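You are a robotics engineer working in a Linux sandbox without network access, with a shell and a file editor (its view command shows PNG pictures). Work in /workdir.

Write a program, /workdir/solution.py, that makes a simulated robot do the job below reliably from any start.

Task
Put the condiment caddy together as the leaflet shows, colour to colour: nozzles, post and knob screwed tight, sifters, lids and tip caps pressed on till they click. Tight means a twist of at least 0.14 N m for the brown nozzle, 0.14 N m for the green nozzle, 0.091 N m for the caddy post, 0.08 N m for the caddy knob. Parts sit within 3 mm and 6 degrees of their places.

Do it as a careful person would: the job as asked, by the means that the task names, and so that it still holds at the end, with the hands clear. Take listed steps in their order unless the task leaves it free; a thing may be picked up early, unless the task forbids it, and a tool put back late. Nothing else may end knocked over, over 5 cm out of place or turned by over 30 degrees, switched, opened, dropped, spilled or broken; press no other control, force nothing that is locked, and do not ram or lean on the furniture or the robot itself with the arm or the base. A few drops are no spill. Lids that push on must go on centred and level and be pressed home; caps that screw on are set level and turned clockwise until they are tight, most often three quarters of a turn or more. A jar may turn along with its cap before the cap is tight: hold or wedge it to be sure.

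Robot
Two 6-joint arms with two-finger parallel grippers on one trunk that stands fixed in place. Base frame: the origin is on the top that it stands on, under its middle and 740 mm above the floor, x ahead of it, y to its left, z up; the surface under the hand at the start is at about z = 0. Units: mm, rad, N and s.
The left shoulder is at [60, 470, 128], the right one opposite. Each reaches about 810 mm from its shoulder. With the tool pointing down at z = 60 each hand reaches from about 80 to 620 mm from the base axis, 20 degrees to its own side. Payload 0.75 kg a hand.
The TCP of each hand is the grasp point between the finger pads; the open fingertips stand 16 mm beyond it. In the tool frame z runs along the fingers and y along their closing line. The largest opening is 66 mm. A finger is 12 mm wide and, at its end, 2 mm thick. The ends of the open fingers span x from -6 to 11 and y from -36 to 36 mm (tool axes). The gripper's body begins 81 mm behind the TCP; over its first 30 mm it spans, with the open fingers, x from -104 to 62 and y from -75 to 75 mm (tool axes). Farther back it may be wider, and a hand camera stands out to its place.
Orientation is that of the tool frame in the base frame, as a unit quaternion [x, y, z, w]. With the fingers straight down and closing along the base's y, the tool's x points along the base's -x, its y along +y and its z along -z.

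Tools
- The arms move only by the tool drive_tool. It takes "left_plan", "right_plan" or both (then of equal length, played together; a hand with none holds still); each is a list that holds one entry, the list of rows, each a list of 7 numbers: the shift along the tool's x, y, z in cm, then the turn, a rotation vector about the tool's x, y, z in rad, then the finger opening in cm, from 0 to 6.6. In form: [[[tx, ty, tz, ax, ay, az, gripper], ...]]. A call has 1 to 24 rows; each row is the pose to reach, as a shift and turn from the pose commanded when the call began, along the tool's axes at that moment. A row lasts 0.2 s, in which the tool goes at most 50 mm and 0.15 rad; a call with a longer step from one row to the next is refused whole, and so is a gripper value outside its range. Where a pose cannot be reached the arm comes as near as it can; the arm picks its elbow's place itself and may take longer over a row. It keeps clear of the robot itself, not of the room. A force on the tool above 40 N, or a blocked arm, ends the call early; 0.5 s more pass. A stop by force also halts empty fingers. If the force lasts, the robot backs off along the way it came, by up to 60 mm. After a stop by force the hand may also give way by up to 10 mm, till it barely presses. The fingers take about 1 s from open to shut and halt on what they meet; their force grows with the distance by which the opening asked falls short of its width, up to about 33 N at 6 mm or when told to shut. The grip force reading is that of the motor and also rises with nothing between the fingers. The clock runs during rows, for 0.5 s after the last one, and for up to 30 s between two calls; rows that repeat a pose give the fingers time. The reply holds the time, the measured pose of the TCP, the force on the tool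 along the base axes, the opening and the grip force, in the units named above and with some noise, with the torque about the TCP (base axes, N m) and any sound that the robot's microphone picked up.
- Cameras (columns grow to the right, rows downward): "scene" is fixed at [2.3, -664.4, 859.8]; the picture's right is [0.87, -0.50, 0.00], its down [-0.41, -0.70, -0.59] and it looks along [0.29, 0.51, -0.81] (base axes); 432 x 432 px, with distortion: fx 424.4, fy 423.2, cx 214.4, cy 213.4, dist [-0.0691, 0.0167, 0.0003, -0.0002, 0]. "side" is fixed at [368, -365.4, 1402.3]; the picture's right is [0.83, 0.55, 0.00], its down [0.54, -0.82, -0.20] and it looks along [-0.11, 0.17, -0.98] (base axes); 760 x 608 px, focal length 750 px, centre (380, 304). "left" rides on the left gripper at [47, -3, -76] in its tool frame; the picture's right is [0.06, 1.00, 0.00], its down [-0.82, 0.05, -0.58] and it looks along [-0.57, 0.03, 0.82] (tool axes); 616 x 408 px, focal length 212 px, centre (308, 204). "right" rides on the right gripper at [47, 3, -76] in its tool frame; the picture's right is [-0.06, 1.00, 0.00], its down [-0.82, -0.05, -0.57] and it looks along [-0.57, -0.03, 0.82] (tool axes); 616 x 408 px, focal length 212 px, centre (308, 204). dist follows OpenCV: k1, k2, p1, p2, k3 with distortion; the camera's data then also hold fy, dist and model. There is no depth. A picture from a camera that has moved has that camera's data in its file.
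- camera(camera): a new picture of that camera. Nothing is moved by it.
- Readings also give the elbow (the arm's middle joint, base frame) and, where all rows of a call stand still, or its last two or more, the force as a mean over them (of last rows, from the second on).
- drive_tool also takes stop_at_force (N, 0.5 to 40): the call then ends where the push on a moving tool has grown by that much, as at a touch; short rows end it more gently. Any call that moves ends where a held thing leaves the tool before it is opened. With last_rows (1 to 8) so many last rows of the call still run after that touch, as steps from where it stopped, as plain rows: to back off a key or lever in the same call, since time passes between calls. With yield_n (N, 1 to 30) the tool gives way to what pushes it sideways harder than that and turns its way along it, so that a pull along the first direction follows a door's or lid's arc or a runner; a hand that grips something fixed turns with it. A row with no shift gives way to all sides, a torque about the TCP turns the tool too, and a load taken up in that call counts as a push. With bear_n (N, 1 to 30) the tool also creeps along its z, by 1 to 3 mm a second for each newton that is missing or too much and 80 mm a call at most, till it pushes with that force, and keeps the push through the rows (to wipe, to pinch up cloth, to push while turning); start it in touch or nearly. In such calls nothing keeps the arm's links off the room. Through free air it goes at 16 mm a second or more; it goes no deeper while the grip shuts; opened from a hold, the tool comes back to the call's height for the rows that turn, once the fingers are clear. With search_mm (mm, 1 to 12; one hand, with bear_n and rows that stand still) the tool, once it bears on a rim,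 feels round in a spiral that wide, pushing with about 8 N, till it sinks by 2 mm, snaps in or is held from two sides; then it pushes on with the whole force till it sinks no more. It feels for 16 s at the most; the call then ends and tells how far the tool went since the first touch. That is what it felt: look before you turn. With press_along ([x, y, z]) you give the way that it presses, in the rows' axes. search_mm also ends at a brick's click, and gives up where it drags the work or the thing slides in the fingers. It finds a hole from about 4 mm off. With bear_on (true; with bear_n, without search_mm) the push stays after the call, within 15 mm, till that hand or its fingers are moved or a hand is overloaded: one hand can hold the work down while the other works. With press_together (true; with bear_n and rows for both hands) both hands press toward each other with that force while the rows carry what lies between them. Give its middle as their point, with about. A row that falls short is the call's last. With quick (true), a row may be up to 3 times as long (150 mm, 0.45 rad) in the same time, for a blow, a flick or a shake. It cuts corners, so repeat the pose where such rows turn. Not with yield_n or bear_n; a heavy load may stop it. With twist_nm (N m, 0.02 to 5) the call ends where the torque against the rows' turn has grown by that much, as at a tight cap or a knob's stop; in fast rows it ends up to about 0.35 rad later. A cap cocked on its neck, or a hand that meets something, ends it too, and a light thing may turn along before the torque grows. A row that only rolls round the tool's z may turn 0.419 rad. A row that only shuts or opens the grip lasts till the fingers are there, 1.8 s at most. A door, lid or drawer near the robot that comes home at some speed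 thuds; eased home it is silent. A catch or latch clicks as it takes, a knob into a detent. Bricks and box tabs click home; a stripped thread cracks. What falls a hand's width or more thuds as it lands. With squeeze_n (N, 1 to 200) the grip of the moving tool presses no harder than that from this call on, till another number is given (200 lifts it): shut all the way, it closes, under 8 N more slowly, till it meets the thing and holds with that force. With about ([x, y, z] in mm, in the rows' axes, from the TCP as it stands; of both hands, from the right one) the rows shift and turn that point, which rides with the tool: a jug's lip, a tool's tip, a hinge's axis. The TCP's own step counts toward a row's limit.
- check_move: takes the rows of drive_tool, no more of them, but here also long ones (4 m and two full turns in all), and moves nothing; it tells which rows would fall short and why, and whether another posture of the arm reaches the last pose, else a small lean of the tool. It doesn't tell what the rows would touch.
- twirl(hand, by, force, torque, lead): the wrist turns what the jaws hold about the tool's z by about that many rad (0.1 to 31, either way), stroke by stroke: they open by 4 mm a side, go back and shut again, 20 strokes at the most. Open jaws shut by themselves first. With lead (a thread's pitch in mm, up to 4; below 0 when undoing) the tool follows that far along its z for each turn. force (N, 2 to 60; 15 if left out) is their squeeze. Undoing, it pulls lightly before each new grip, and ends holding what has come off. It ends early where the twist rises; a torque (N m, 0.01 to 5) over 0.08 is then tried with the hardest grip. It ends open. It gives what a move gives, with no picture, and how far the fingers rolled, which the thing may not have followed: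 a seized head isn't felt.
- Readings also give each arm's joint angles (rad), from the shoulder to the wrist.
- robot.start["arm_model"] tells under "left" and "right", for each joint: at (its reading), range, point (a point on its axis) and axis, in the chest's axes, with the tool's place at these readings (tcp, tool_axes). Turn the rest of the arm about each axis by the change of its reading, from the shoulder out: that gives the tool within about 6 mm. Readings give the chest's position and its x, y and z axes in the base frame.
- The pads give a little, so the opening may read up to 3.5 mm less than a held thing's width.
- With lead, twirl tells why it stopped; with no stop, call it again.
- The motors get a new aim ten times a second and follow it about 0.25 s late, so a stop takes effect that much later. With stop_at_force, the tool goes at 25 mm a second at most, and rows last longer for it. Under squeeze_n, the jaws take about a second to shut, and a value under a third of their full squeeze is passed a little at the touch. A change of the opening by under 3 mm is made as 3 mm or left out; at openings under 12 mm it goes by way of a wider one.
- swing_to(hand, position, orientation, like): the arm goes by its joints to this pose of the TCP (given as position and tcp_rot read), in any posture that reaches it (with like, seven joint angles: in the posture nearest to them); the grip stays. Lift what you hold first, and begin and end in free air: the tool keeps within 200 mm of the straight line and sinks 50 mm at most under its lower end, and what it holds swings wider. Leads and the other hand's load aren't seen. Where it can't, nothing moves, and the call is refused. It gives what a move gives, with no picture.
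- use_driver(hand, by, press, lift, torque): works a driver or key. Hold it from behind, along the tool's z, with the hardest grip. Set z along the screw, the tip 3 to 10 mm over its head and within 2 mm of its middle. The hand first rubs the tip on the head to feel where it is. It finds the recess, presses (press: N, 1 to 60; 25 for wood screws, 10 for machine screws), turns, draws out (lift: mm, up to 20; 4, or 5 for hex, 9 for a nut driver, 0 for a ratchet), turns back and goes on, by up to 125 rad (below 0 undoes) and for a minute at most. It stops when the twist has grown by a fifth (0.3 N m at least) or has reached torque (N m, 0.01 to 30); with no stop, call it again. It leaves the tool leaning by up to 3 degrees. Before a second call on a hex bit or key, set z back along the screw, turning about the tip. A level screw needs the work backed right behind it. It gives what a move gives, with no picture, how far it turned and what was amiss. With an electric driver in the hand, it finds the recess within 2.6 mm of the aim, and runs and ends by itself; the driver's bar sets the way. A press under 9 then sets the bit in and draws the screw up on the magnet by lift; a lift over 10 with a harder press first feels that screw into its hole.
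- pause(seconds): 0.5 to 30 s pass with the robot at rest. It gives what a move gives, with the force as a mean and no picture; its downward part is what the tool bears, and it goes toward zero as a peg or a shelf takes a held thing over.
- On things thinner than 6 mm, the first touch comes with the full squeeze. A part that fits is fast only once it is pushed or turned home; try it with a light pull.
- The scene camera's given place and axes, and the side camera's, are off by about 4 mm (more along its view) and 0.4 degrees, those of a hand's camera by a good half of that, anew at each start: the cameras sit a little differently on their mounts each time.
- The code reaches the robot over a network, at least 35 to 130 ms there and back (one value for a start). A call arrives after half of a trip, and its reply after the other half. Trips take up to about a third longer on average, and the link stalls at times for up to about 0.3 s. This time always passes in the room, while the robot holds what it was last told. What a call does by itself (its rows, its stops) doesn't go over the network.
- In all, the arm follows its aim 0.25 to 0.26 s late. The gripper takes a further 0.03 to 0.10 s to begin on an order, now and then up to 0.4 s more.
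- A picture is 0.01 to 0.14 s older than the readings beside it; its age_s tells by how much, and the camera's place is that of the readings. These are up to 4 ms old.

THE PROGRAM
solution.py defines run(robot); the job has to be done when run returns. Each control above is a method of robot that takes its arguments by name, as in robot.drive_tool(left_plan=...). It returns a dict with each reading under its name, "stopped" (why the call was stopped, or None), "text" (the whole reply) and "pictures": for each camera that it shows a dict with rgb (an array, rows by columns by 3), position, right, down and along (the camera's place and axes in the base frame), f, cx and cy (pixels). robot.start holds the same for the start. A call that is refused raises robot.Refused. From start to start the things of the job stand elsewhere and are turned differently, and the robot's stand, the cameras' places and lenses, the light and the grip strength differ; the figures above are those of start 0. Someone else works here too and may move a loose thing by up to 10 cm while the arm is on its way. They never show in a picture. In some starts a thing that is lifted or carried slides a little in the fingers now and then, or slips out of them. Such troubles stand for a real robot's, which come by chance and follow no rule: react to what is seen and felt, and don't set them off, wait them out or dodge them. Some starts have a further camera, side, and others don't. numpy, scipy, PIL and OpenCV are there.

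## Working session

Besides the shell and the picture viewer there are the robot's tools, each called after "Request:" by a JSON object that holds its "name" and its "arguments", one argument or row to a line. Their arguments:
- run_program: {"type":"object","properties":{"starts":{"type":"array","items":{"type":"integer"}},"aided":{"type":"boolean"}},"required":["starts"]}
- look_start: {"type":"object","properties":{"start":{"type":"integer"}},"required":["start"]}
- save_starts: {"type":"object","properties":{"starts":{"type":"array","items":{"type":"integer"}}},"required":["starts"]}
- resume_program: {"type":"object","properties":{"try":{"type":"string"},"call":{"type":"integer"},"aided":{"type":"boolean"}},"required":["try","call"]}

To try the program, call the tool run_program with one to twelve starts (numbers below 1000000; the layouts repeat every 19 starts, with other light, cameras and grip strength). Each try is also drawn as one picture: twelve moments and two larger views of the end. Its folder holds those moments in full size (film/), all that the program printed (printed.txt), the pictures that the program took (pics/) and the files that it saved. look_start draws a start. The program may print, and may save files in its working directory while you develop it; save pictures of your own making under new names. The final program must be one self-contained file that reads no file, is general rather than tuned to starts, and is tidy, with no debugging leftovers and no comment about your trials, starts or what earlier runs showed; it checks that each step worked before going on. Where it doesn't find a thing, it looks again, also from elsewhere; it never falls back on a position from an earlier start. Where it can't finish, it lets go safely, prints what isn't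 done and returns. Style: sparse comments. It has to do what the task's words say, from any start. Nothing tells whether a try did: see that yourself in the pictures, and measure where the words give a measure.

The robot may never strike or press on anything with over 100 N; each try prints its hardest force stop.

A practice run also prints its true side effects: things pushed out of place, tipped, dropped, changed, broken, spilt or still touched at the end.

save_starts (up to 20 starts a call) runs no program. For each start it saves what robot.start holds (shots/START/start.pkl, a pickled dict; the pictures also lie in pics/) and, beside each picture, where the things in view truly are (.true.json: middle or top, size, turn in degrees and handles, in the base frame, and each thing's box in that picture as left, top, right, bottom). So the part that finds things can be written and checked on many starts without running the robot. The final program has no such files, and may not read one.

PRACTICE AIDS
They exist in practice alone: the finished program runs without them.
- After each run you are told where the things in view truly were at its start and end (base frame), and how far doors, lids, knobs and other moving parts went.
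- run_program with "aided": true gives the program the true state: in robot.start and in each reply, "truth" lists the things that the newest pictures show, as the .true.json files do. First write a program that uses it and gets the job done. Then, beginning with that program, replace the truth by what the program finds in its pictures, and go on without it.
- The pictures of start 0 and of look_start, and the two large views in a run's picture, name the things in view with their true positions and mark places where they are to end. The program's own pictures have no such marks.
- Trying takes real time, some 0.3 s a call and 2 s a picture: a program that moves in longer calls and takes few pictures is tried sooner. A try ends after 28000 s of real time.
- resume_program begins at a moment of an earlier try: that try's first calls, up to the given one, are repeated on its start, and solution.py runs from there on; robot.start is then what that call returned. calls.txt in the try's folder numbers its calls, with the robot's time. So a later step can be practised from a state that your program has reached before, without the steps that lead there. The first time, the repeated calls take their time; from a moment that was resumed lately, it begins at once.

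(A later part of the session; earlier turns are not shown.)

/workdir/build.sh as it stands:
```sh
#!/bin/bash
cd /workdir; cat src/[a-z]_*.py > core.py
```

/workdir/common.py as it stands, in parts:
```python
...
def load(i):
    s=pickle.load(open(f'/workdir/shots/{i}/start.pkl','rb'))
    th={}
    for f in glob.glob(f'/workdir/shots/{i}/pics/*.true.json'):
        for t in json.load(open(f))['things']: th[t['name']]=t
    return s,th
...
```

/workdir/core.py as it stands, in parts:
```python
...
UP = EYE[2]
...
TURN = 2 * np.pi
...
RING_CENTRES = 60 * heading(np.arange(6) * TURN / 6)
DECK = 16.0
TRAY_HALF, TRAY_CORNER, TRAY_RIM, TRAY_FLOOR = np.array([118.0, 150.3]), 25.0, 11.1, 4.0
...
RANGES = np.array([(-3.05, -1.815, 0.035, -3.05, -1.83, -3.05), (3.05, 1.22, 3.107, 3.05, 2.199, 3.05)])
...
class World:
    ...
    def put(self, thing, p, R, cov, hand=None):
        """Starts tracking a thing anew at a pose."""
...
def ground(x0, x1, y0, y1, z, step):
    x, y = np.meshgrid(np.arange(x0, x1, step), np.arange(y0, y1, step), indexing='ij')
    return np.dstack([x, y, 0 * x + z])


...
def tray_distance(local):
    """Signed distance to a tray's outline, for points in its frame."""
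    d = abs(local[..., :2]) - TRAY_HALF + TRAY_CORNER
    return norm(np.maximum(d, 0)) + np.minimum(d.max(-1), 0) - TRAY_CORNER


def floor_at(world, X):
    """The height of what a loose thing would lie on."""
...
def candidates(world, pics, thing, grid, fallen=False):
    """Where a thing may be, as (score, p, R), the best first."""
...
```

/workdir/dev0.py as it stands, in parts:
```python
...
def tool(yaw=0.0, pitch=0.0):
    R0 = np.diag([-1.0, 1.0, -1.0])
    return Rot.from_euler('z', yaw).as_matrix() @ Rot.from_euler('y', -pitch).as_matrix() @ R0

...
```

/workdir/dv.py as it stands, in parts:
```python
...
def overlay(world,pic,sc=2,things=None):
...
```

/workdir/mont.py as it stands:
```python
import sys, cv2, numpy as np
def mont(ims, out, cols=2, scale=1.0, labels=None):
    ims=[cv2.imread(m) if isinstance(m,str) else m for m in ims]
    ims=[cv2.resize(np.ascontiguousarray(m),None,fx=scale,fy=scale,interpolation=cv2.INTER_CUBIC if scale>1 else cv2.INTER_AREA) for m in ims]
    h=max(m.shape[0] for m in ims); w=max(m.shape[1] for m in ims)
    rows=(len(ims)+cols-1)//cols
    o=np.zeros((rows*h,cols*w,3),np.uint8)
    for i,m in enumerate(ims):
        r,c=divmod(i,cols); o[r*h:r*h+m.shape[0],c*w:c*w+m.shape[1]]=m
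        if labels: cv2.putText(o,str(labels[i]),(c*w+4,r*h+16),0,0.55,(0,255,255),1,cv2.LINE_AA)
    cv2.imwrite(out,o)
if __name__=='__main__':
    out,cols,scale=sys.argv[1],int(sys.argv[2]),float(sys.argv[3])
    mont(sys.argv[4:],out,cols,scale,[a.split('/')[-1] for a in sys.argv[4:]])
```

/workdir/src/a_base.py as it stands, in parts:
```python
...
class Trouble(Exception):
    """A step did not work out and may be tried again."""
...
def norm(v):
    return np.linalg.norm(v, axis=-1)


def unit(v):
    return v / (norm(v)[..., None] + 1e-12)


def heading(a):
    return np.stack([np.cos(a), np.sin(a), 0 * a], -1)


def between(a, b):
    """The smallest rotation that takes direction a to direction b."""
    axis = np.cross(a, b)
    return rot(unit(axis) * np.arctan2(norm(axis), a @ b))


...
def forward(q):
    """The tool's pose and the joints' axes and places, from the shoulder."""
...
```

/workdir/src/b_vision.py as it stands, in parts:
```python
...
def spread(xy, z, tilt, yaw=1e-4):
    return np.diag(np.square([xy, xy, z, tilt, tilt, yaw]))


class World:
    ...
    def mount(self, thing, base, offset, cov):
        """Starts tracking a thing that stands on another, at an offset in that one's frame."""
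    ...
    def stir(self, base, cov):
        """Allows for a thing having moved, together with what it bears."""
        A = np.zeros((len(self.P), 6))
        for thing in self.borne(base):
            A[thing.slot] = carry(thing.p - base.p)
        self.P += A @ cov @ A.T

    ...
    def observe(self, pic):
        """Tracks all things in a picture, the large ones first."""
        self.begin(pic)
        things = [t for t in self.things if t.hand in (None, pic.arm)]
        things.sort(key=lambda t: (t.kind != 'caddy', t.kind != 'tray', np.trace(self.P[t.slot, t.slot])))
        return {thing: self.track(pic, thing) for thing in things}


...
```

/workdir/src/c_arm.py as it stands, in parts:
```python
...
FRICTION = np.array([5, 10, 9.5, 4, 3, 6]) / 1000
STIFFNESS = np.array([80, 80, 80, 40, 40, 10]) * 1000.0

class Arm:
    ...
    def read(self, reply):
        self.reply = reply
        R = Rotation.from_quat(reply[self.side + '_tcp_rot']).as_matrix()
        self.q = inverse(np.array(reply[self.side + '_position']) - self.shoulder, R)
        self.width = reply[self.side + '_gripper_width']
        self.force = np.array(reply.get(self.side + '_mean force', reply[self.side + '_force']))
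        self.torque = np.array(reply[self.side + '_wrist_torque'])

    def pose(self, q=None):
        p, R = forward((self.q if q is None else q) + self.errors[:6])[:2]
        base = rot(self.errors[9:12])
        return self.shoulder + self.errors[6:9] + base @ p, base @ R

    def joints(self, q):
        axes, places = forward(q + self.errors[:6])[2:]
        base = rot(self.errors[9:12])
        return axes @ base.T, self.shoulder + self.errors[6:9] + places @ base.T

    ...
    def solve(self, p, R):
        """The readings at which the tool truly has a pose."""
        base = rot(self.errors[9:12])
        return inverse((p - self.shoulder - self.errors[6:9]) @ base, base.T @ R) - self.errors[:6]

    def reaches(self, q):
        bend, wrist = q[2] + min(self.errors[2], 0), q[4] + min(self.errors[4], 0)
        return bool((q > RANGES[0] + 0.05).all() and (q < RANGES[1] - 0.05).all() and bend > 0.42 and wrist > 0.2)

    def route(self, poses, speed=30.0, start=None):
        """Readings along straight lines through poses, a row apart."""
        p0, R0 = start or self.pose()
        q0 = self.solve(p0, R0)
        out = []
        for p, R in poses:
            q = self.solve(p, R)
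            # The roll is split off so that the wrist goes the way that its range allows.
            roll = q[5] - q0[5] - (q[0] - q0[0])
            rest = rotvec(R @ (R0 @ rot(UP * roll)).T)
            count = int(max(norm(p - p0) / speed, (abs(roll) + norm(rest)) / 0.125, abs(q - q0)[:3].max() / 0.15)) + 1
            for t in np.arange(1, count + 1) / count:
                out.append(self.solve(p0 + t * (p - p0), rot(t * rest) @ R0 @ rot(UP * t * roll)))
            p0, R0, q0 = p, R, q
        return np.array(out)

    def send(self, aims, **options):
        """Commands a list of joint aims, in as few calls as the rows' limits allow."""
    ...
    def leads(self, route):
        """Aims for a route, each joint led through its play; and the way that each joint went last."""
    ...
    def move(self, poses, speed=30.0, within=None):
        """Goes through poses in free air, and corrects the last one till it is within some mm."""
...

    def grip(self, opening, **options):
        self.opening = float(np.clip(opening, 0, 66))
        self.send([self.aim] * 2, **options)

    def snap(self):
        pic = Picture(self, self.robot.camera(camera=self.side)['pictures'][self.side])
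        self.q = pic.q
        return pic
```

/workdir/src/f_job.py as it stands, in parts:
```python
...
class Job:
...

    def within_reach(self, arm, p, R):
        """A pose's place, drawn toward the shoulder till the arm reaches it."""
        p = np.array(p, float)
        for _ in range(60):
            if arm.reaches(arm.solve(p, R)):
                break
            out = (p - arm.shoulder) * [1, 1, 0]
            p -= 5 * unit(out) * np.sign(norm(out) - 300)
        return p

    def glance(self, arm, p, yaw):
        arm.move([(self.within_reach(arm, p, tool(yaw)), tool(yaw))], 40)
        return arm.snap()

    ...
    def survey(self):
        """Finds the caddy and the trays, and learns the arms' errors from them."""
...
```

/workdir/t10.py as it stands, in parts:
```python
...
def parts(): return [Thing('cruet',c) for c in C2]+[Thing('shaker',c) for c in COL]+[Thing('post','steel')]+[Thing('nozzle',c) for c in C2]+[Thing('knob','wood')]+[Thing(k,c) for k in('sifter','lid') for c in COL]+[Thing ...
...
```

View /workdir/v/a.png

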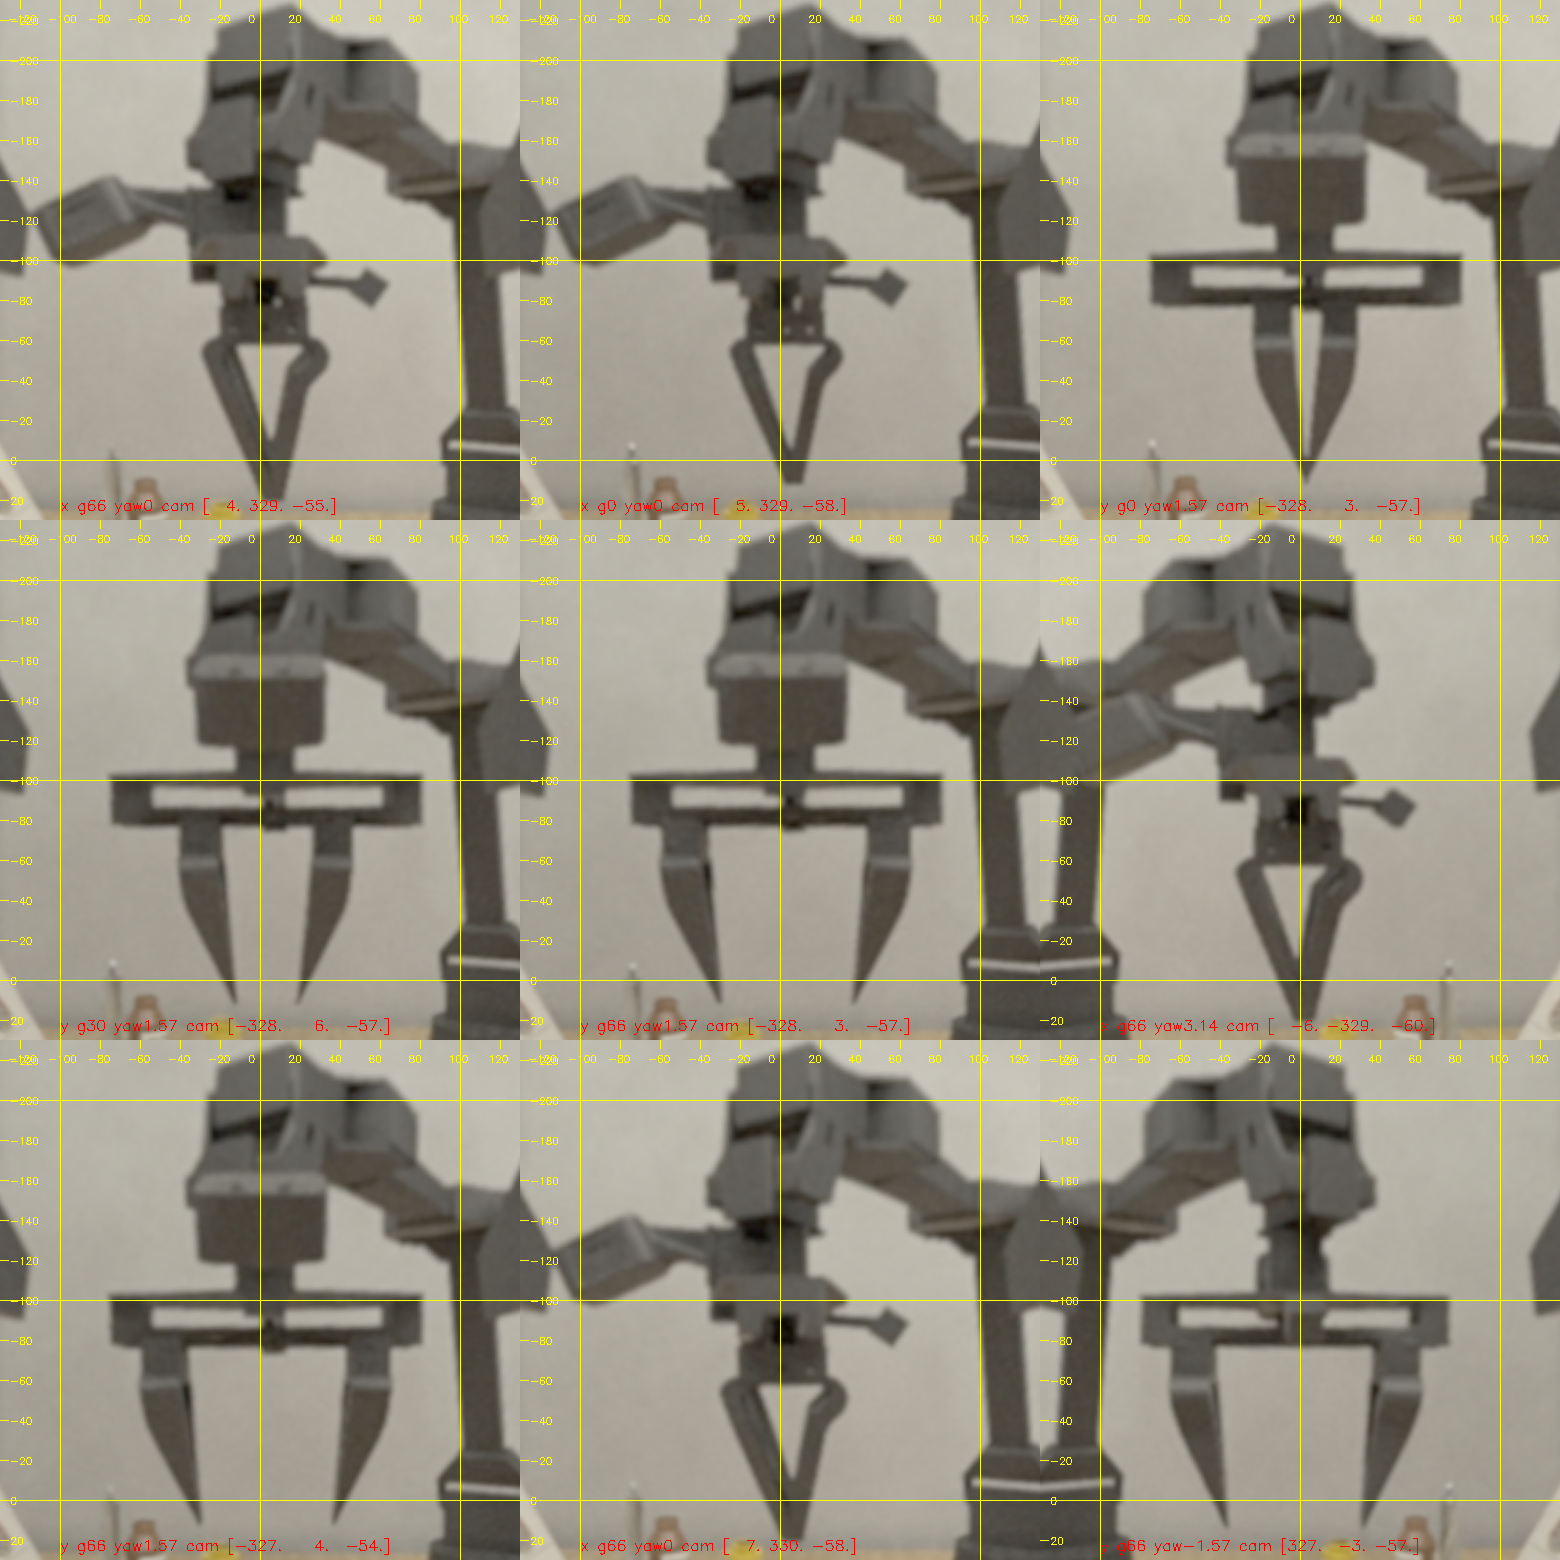

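```bash
cd /workdir && cat > t12.py <<'E'
from dv import *
import pickle
out=pickle.load(open('runs/007_start0/hand.pkl','rb'))[9:]
for q,aim,F,T,play,err in out[:27]:
    p,R,A,P=forward(q+err[:6]); tau=-(np.cross(A,p-P)@F/1000+A@T); lag=(aim-q-play[:,0])*1000
    print(lag.round(),tau.round(2))
E
python3 t12.py
```

```text
[ 5. -0.  4.  2.  3. -3.] [ 0.07  0.09  0.8   0.    0.42 -0.04]
[ 5. 11.  6.  3.  2. -6.] [-0.    0.51  0.62  0.02  0.15 -0.02]
[ 4. 23.  8.  5. -9. -8.] [ 0.22  4.71  2.08 -0.02 -0.77 -0.03]
[  4.  34.  12.   5. -25.  -7.] [ 0.23  7.95  2.13 -0.02 -2.11  0.03]
[ -6.  38.   5.  -1. -21. -11.] [-0.43  7.64  1.32 -0.27 -2.44 -0.01]
[ 18.  32.  15.   3. -23.  13.] [ 0.63  7.53  2.48  0.28 -1.71  0.14]
[  5.  36.   9.   3. -20.  -1.] [ 0.2   8.2   1.46  0.03 -2.5   0.07]
[  8.  45.  -6.   6. -20.  -1.] [ 0.31  8.24 -0.24  0.09 -3.57  0.11]
[  0.  31.  17.   4. -10.  -7.] [-0.05  7.66  3.4  -0.11 -1.1   0.06]
[  6.  39.   4.   1. -12.   2.] [ 0.02  7.07  1.36 -0.07 -2.05  0.06]
[ 5. 14. -2.  1.  9. -0.] [ 0.05  1.13  0.65  0.    0.   -0.01]
[ 5. -4. -8.  1.  6. -1.] [ 0.   -0.54 -0.52  0.   -0.06 -0.  ]
[-3. -9. 13.  1. -6.  1.] [-0.04  0.3   1.03 -0.04  0.65 -0.02]
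[-2. -0. 12. -0. -6.  2.] [-0.15  0.65  0.92 -0.04  0.43 -0.01]
[ -2.   6.  17.  -1. -14.   2.] [-0.31  4.1   2.22 -0.13 -0.12 -0.05]
[ -2.  15.  20.  -1. -23.   2.] [-0.22  5.98  2.57 -0.14 -0.7  -0.04]
[-11.  18.  13.  -1. -20.  -4.] [-0.64  5.49  2.08 -0.25 -0.82 -0.04]
[  7.  14.  22.   0. -22.  13.] [ 0.11  5.97  2.75  0.01 -0.49  0.04]
[ -2.  17.  16.   1. -19.   3.] [-0.02  5.13  1.94 -0.02 -0.78 -0.02]
[ -0.  27.  -3.  -0. -18.   5.] [-0.03  4.9  -0.46  0.03 -2.51 -0.02]
[-4. 15. 20.  1.  0.  1.] [-0.38  5.59  3.86 -0.18  0.62  0.01]
[-2. 22.  6. -1. -6.  4.] [-0.33  4.24  0.91 -0.18 -1.09 -0.02]
[-1.  7. -2. -2. -1.  5.] [-0.1  -0.11 -1.07 -0.05 -0.75  0.01]
[-2. -3. -7.  0.  2.  4.] [ 0.06 -0.79 -1.13 -0.01 -0.53 -0.03]
[ 7.  3. -3. -1. -4.  6.] [ 0.08 -0.15 -0.26 -0.01 -0.12 -0.01]
[ 7.  7.  3. -2. -4.  4.] [ 0.15  0.19  0.07  0.07 -0.07 -0.02]
[  7.  21.   9.  -0. -21.   3.] [ 0.11  4.6   1.68  0.06 -1.76  0.1 ]
```

```bash
cd /workdir && python3 - <<'E'
s=open('/workdir/src/c_arm.py').read()
s=s.replace("STIFFNESS = np.array([80, 80, 80, 40, 40, 10]) * 1000.0","STIFFNESS = np.array([50, 260, 180, 40, 80, 8]) * 1000.0")
s=s.replace('''    def grip(self, opening''','''    def springs(self, force):
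        """The lead of the joints' aims with which the tool pushes with a force."""
        axes, places = self.joints(self.q)
        return np.cross(axes, self.pose()[0] - places) @ force / STIFFNESS

    def grip(self, opening''')
s=s.replace('''    def route(self, poses, speed=30.0, start=None):''','''    def nearest(self, p, R):
        """A pose's place, drawn toward the shoulder or away from it till the arm reaches it."""
        out = (p - self.shoulder) * [1, 1, 0]
        for shift in np.arange(0, 200, 4.0) * np.sign(300 - norm(out)):
            if self.reaches(self.solve(p + shift * unit(out), R)):
                return p + shift * unit(out)
        return None

    def route(self, poses, speed=30.0, start=None):''')
open('/workdir/src/c_arm.py','w').write(s)
s=open('/workdir/src/f_job.py').read()
a=s.index("    def within_reach"); b=s.index("    def glance")
s=s[:a]+s[b:]
s=s.replace("arm.move([(self.within_reach(arm, p, tool(yaw)), tool(yaw))], 40)","arm.move([(arm.nearest(np.array(p, float), tool(yaw)), tool(yaw))], 40)")
open('/workdir/src/f_job.py','w').write(s)
E
cat > src/e_plan.py <<'E'


# ---------------------------------------------------------------- keeping clear

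# The hand as balls (x, y, z, radius) in the tool frame; a finger's y counts from its pad.
FINGER_BALLS = np.array([
    (0.5, 1.3, 14.5, 1.8), (4, 1.3, 14.5, 1.8), (7.5, 1.3, 14.5, 1.8), (-1, 3, 8, 3), (3.5, 3, 8, 3), (8, 3, 8, 3),
    (-3, 5, 0, 4.8), (2.5, 5, 0, 4.8), (8, 5, 0, 4.8), (-5, 8.5, -12, 7.5), (7, 8.5, -12, 7.5), (-8, 12.5, -24, 10),
    (7, 12.5, -24, 10), (-11, 15, -38, 12), (11, 15, -38, 12), (-15, 17, -52, 13), (19, 17, -52, 13),
    (-7, 17, -68, 14), (8, 17, -68, 14)])
BODY_BALLS = np.array(
    [(x, y, -92, 17) for x in (-6, 6) for y in np.linspace(-64, 64, 7)]
    + [(x, y, z, 21) for x, z in ((-92, -115), (-70, -122)) for y in (-10, 10)]
    + [(-22, 0, -100, 17), (22, 0, -100, 17), (52, 0, -87, 15), (-46, 0, -125, 17), (0, 0, -140, 38), (0, 0, -195, 45)])


def hand_balls(opening):
    finger = FINGER_BALLS + [0, opening / 2, 0, 0]
    return np.vstack([finger, finger * [1, -1, 1, 1], BODY_BALLS])


def thing_balls(thing, p, R):
    """Balls that fill a thing at a pose."""
    r = min(thing.radius / 2, 6)
    ring = (thing.radius - r) * heading(np.arange(8) * TURN / 8)
    X = np.vstack([ring + z * UP for z in np.linspace(r, thing.height - r, int(thing.height / 22) + 2)])
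    return np.c_[p + X @ R.T, np.full(len(X), r)]


class Room:
    """What stands about, as upright tubes (x, y, outer radius, inner radius, top)."""

    def __init__(self, world, skip=()):
        self.world = world
        tubes = [(0, 0, 60, -99, 900)] + [(60, y, r, -999, top) for y in (-470, 470) for r, top in ((125, 30), (60, 190))]
        self.trays = [t for t in world.things if t.kind == 'tray']
        for thing in world.things:
            if thing in skip or thing.hand or not thing.pieces:
                continue
            if thing.R[2, 2] < 0.95:
                ends = thing.p + np.outer(np.linspace(0.25, 0.75, int(thing.height / 30) + 2) * thing.height, thing.R[:, 2])
                tubes += [(x, y, 1.15 * thing.radius, -99, z + thing.radius) for x, y, z in ends]
                continue
            for shape, at, _ in thing.pieces:
                inner = shape[-1, 0] if len(thing.pieces) > 1 and shape[-1, 0] else -999
                for (r0, z0), (r1, z1) in zip(shape, shape[1:]):
                    if z1 > z0:
                        x, y, z = thing.p + thing.R @ (at + z1 * UP)
                        tubes.append((x, y, max(r0, r1), inner, z))
        self.tubes = np.array(tubes, float)
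        # The leaflet leans back from behind the trays.
        self.back = max([t.p[0] + abs(t.R[0, :2]) @ TRAY_HALF for t in self.trays], default=470) + 15

    def gaps(self, X):
        """Distances from points to the nearest thing that stands up from the floor."""
        x, y, outer, inner, top = self.tubes.T
        rho = np.hypot(X[..., :1] - x, X[..., 1:2] - y)
        sides = [(np.maximum(rho - outer, inner - rho), X[..., 2:] - top)]
        sides += [(abs(tray_distance((X - t.p) @ t.R)[..., None] + 2.5) - 2.5, X[..., 2:] - TRAY_RIM) for t in self.trays]
        out = (self.back + 0.5 * X[..., 2] - X[..., 0]) * 0.89
        for a, b in sides:
            out = np.minimum(out, (np.hypot(np.maximum(a, 0), np.maximum(b, 0)) + np.minimum(np.maximum(a, b), 0)).min(-1))
        return out

    def clearance(self, balls, poses):
        """The least gap of balls that ride with the tool, for each of some poses."""
        X = np.array([p + balls[:, :3] @ R.T for p, R in poses])
        low = X[..., 2] - balls[:, 3] - floor_at(self.world, X)
        return np.minimum(self.gaps(X) - balls[:, 3], np.where(balls[:, 3] < 6.5, 12, 1) * low).min(1)


def line(a, b, R, step=8.0):
    return [(a + t * (b - a), R) for t in np.linspace(0, 1, int(norm(b - a) / step) + 2)]


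def travel(world, arm, p, R, within=None):
    """Takes the tool to a pose over whatever stands in the way."""
    room = Room(world)
    balls = hand_balls(max(arm.opening, arm.width))
    if arm.held:
        balls = np.vstack([balls, thing_balls(arm.held, arm.held.p, arm.held.R)])
    p0, R0 = arm.pose()
    ends = room.clearance(balls, [(p0, R0), (p, R)])
    ways = [[]]
    for z in np.arange(max(p0[2], p[2]), 340, 25):
        a, b = (arm.nearest(np.array([*at[:2], z]), turned) for at, turned in ((p0, R0), (p, R)))
        if a is not None and b is not None:
            ways.append([(a, R0), (b, R)])
            out = ((a + b) / 2 - arm.shoulder) * [1, 1, 0]
            middle = tool(np.arctan2(out[1], out[0]))
            ways += [[(a, R0), (arm.shoulder * [1, 1, 0] + r * unit(out) + z * UP, middle), (b, R)] for r in (330,)]
    best = None
    for via in ways:
        poses = via + [(p, R)]
        route = arm.route(poses, 14)
        if abs(np.diff(route, axis=0)).max(initial=0) > 0.5 or not all(arm.reaches(q, 0.04) for q in route[:-1]):
            continue
        along = [arm.pose(q) for q in route]
        at = np.array([pose[0] for pose in along])
        # Near the ends no more room can be asked for than there is.
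        wanted = np.minimum(16, np.minimum(ends[0] - 1.5 + norm(at - p0) / 8, ends[1] - 1.5 + norm(at - p) / 8))
        spare = (room.clearance(balls, along) - wanted).min()
        if best is None or spare > best[0] + 1:
            best = spare, poses
        if spare >= 0:
            break
    if best is None or best[0] < -12:
        raise Trouble(f'no clear way for the {arm.side} arm')
    arm.move(best[1], 28 if arm.held else 38, within)
E
python3 - <<'E'
s=open('/workdir/src/c_arm.py').read()
a=s.index("    def reaches"); b=s.index("    def nearest")
s=s[:a]+'''    def reaches(self, q, slack=0.0):
        """Whether readings lie within the joints' ranges, and clear of a straight elbow or wrist."""
        bend, wrist = q[2] + min(self.errors[2], 0), q[4] + min(self.errors[4], 0)
        inside = np.minimum(q - RANGES[0], RANGES[1] - q).min()
        return bool(min(inside - 0.05, (bend - 0.42) / 3, wrist - 0.25) > -slack)

'''+s[b:]
open('/workdir/src/c_arm.py','w').write(s)
E
cat >> src/f_job.py <<'E'

    def find_parts(self, pics):
        world = self.world
        grid = ground(100, 600, -700, 700, 0, 3.0).reshape(-1, 3)
        grid[:, 2] = floor_at(world, grid)
        grid = grid[grid[:, 2] == TRAY_FLOOR]
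        for part in self.parts.values():
            found = candidates(world, pics, part, grid)
            if found and found[0][0] > 0.36:
                _, p, R = found[0]
                world.put(part, p, R, spread(2.5, 0.3, 0.003, 0.15 if R[2, 2] < 0.5 else 1e-4))
        for pic in pics:
            world.observe(pic)
E
./build.sh; cat > dj.py <<'E'
# dev harness: logging, checkpoints
from dv import *
from dev0 import Log
import pickle, os, traceback
class Count(Log):
    def __init__(s,robot):
        super().__init__(robot); s.n=0
    def _put(s,name,kw,rep):
        s.__dict__['n']=s.__dict__.get('n',-1)+1; super()._put(name,kw,rep)
def save(J,name):
    r=J.robot; J.robot=None
    for a in J.arms: a.robot=None
    pickle.dump(J,open(name+'.ck','wb')); J.robot=r
    for a in J.arms: a.robot=r
    print('checkpoint',name,'call',r.n)
def load(path,robot):
    J=pickle.load(open(path,'rb')); J.robot=robot
    for a in J.arms: a.robot=robot
    return J
def extra(rep):
    return [l for l in rep['text'].split('\n') if not l.startswith(('left_','right_','chest','t:','left joints','right joints'))]
def state(a,tag=''):
    p,R=a.pose(); print(f'{tag:14s} t{a.reply["t"]}',p.round(1),'tilt',(np.degrees(R[:2,2])).round(1),'F',a.force.round(1),'T',a.torque,'w',a.width,a.reply[a.side+'_gripper_force'],*extra(a.reply))
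def shot(J,a,name,sc=2):
    pic=a.snap(); Q=J.world.observe(pic); cv2.imwrite(name+'.png',overlay(J.world,pic,sc))
    print('  seen',name,{t.name:round(float(q),2) for t,q in Q.items() if q is not None})
    return pic,Q
E
cat > solution.py <<'E'
import sys; sys.path.insert(0,'/workdir')
from dj import *
def pick(J,a,t,zc,d,xo=2.5):
    W=J.world; op=2*t.radius+14; a.opening=op
    def best():
        room=Room(W,[t]); out=[]
        for yaw in np.arange(-12,12)*TURN/24:
            R=tool(yaw); p=t.p+zc*UP-R@[xo,0,d]
            if a.reaches(a.solve(p,R)): out.append((min(room.clearance(hand_balls(op),line(p,p+70*UP,R)).min(),12)-abs(yaw),yaw,p,R))
        return max(out,key=lambda o:o[0])
    s,yaw,p,R=best(); print('pick',t.name,s,yaw)
    travel(W,a,p+(60+max(0,t.height-zc-10))*UP,R); shot(J,a,t.name+' hover')
    p=t.p+zc*UP-R@[xo,0,d]
    a.move([(p+(t.height-zc+12)*UP,R)],within=1); a.move([(p,R)],10,within=.8); state(a,'down'); print(p)
    shot(J,a,t.name+' around')
    a.grip(0); state(a,'shut')
    p,R=a.pose(); W.put(t,(t.p-p)@R*[1,0,1],R.T@t.R,spread(1.5,1.5,.03),a); a.held=t; print(t.p,t.R[:,2])
    a.move([(p+40*UP,R)],15); shot(J,a,t.name+' held'); print('in hand',t.p,np.degrees(t.R[:2,2]))
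def place(J,a,t,base,off,gap,forces,stop=False):
    W=J.world; room=Room(W,[base]); out=[]
    def goal(yaw,h=0):
        R=tool(yaw); R=between(R@t.R[:,2],base.R[:,2])@R
        return base.p+base.R@(off+h*UP)-R@t.p,R
    for yaw in np.arange(-12,12)*TURN/24:
        p,R=goal(yaw)
        if a.reaches(a.solve(p,R)): out.append((min(room.clearance(hand_balls(2*t.radius+12),line(p,p+70*UP,R)).min(),12)-abs(yaw),yaw))
    s,yaw=max(out); print('place',s,yaw)
    travel(W,a,*goal(yaw,gap+45)); shot(J,a,t.name+' over')
    a.move([goal(yaw,gap+5)],within=.6); shot(J,a,t.name+' near'); print('in hand',t.p,np.degrees(t.R[:2,2]))
    a.move([goal(yaw,gap+4)],within=.6)
    def st(tag): state(a,tag); print('      part off',(t.pose()[0]-base.p-base.R@off).round(1))
    st('near'); save(J,t.name+' near')
    if stop: return
    for h in np.arange(gap+2,-2.1,-2):
        aims,ways=a.leads(a.route([goal(yaw,h)],2)); a.send(aims+aims[-1:]*2); st(f'h {h}')
    aim=a.aim
    for F in forces:
        a.send([aim+a.springs(-F*UP)]*3); st(f'F {F}')
    shot(J,a,t.name+' pressed')
    a.send([a.q+a.play[:,0]]*2); st('eased')
    p,R=t.pose(); a.grip(2*t.radius+10); a.held=None; W.mount(t,base,(p-base.p)@base.R,spread(1.5,1.5,.02)); W.stir(J.caddy,spread(1,.01,1e-4,.01))
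    p,R=a.pose(); a.move([(p+75*UP,R)],15); shot(J,a,t.name+' left')
    print('RESULT',(t.p-base.p)@base.R-off,np.degrees(t.R[:2,2]),'caddy',J.caddy.p)
    save(J,t.name+' done')
def run(robot):
    robot=Count(robot); J=Job(robot); pics=J.survey(); J.find_parts(pics); W=J.world; L,R=J.arms; P=J.parts
    print({t.name:t.p.round().tolist() for t in W.things})
    travel(W,L,np.array([240,430,250.]),tool(0)); save(J,'survey')
    t=P['shaker','grey']; pick(J,R,t,44,2); place(J,R,t,J.caddy,RING_CENTRES[5]+DECK*UP,16,[5])
    t=P['shaker','yellow']; pick(J,R,t,44,2); place(J,R,t,J.caddy,RING_CENTRES[3]+DECK*UP,16,[5])
    t=P['sifter','red']; pick(J,R,t,8,11); place(J,R,t,P['shaker','yellow'],58*UP,10,[5,10,15,20,25])
    t=P['lid','grey']; pick(J,R,t,10,10); place(J,R,t,P['shaker','grey'],59*UP,12,[5,10])
    t=P['cruet','brown']; pick(J,R,t,68,2); place(J,R,t,J.caddy,RING_CENTRES[1]+DECK*UP,16,[5])
E
```

```text
(no output)
```

Request:
{"name": "run_program", "arguments": {
  "starts": [0]
}}

```text
start 0: the program ran to its end; ended at 255 s after 219 calls; force stops 0; side effects: none; picture: runs/008_start0/film.png
truly, at the start (base frame, mm): condiment caddy middle [364.0, -138.0, 16.0], turned -100.0 degrees; blue salt shaker middle [424.0, 240.0, 38.0], turned -102.0 degrees; grey pepper shaker middle [424.0, -380.0, 38.0], turned -78.0 degrees; brown soy sauce cruet middle [424.0, -450.0, 59.0], turned -114.0 degrees; red chilli shaker middle [415.0, 171.0, 38.0], turned -122.0 degrees; yellow garlic shaker middle [350.0, -520.0, 38.0], turned -78.0 degrees; green vinegar cruet middle [380.0, 89.0, 59.0], turned 111.0 degrees; blue sifter middle [284.0, -396.0, 11.0], turned 34.0 degrees; blue shaker lid middle [265.0, 101.0, 14.0],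 turned -26.0 degrees; grey sifter middle [276.0, 170.0, 11.0], turned 90.0 degrees; grey shaker lid middle [346.0, -293.0, 14.0], turned 167.0 degrees; brown nozzle middle [276.0, 30.0, 22.0], turned 90.0 degrees; brown tip cap middle [276.0, -450.0, 17.0], turned 90.0 degrees; red sifter middle [350.0, -450.0, 11.0], turned 90.0 degrees; red shaker lid middle [267.0, -317.0, 14.0], turned 165.0 degrees; yellow sifter middle [360.0, 17.0, 11.0], turned 141.0 degrees
truly, at the end (base frame, mm): condiment caddy middle [364.0, -137.0, 16.0], turned -100.0 degrees; blue salt shaker middle [424.0, 240.0, 38.0], turned -102.0 degrees; grey pepper shaker middle [308.0, -157.0, 50.0], turned -138.0 degrees; brown soy sauce cruet middle [411.0, -175.0, 71.0], turned -113.0 degrees; red chilli shaker middle [415.0, 171.0, 38.0], turned -122.0 degrees; yellow garlic shaker middle [374.0, -79.0, 50.0], turned -74.0 degrees; green vinegar cruet middle [380.0, 89.0, 59.0], turned 111.0 degrees; blue sifter middle [284.0, -396.0, 11.0], turned 34.0 degrees; blue shaker lid middle [265.0, 101.0, 14.0], turned -26.0 degrees; grey sifter middle [276.0, 170.0, 11.0], turned 90.0 degrees; grey shaker lid middle [308.0, -157.0, 84.0], turned 63.0 degrees; brown nozzle middle [276.0, 30.0, 22.0], turned 90.0 degrees; brown tip cap middle [276.0, -450.0, 17.0], turned 90.0 degrees; red sifter middle [374.0, -79.0, 81.0], turned 113.0 degrees; red shaker lid middle [267.0, -317.0, 14.0], turned 165.0 degrees; yellow sifter middle [360.0, 17.0, 11.0], turned 141.0 degrees
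3 -0.05 71.54] [1.7  0.28]
near           t234.9 [ 412.  -175.9  107.5] tilt [-1.7  0.1] F [ 1.7  1.5 -0.2] T [ 0.03 -0.06 -0.05] w 40.5 33.1
      part off [-0.1 -0.7 20.2]
checkpoint brown cruet near call 202
h 18.0         t236.3 [ 410.6 -175.7  103. ] tilt [-2.1 -0. ] F [-1.  -0.5 -0.1] T [-0.05 -0.03 -0.02] w 40.5 33.0
      part off [-2.  -0.6 15.8]
h 16.0         t237.5 [ 410.9 -175.7  103.1] tilt [-2.1  0.1] F [ 1.8  1.6 -0.7] T [-0.04 -0.02 -0.03] w 40.5 32.9
      part off [-1.7 -0.5 15.8]
h 14.0         t238.8 [ 411.9 -175.7  102.8] tilt [-1.7  0.2] F [ 3.5  3.1 -0.2] T [ 0.01  0.04 -0.01] w 40.5 33.0
      part off [-0.3 -0.4 15.5]
h 12.0         t240.2 [ 411.6 -175.7   97.8] tilt [-2.   0.1] F [-0.8 -0.3  0.4] T [ 0.05  0.01 -0.02] w 40.5 32.9
      part off [-0.9 -0.5 10.5]
h 10.0         t241.4 [ 412.3 -175.8   97.6] tilt [-1.9  0.3] F [ 3.1  2.9 -0.1] T [0.01 0.02 0.05] w 40.5 33.1
      part off [ 0.  -0.3 10.3]
h 8.0          t242.8 [ 412.1 -175.    95.1] tilt [-1.7  0.1] F [1.  0.1 0.7] T [-0.02  0.06  0.06] w 40.5 33.1
      part off [0.  0.2 7.8]
h 6.0          t243.9 [ 411.6 -174.7   92.7] tilt [-1.7  0.5] F [0.5 0.5 0.6] T [-0.06 -0.02  0.01] w 40.5 33.5
      part off [-0.5  0.9  5.4]
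h 4.0          t245.1 [ 412.2 -175.4   91.4] tilt [-1.7  0.2] F [-0.3 -0.4  2.8] T [0.01 0.05 0.01] w 40.5 33.7
      part off [ 0.1 -0.   4.1]
h 2.0          t246.4 [ 412.3 -175.4   91.3] tilt [-1.7  0.2] F [0.  0.3 7.2] T [-0.11  0.06  0.03] w 40.5 33.1
      part off [ 0.2 -0.   4. ]
h 0.0          t248.0 [ 412.4 -175.3   91.3] tilt [-1.7  0.3] F [-0.9 -0.2 10.3] T [-0.17  0.13  0.04] w 40.5 32.4
      part off [0.3 0.2 4. ]
h -2.0         t249.8 [ 412.3 -175.2   91.2] tilt [-1.6  0.3] F [-0.9 -1.3 12.6] T [-0.26  0.07  0.03] w 40.5 33.4
      part off [0.3 0.3 3.9]
F 5            t251.0 [ 412.1 -175.    91. ] tilt [-1.4  0.4] F [-0.6 -0.1 16. ] T [-0.23  0.04  0.03] w 40.5 32.4
      part off [0.4 0.5 3.7]
  seen brown cruet pressed {'caddy': 0.63, 'brown cruet': 0.42, 'red sifter': 0.59, 'yellow shaker': 0.31, 'post': 0.12}
eased          t252.2 [ 411.8 -175.    91.3] tilt [-1.4  0.4] F [-1.2 -1.   1.2] T [-0.03 -0.03 -0.03] w 40.5 33.4
      part off [0.1 0.4 4. ]
  seen brown cruet left {'caddy': 0.67, 'tray': 0.92, 'yellow sifter': 0.71, 'green nozzle': 0.73, 'post': 0.15, 'red sifter': 0.77, 'yellow shaker': 0.22, 'brown cruet': 0.56}
RESULT [-0.4   0.09  3.97] [-0.98  0.22] caddy [ 360.02 -136.87   -0.07]
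checkpoint brown cruet done call 219
```

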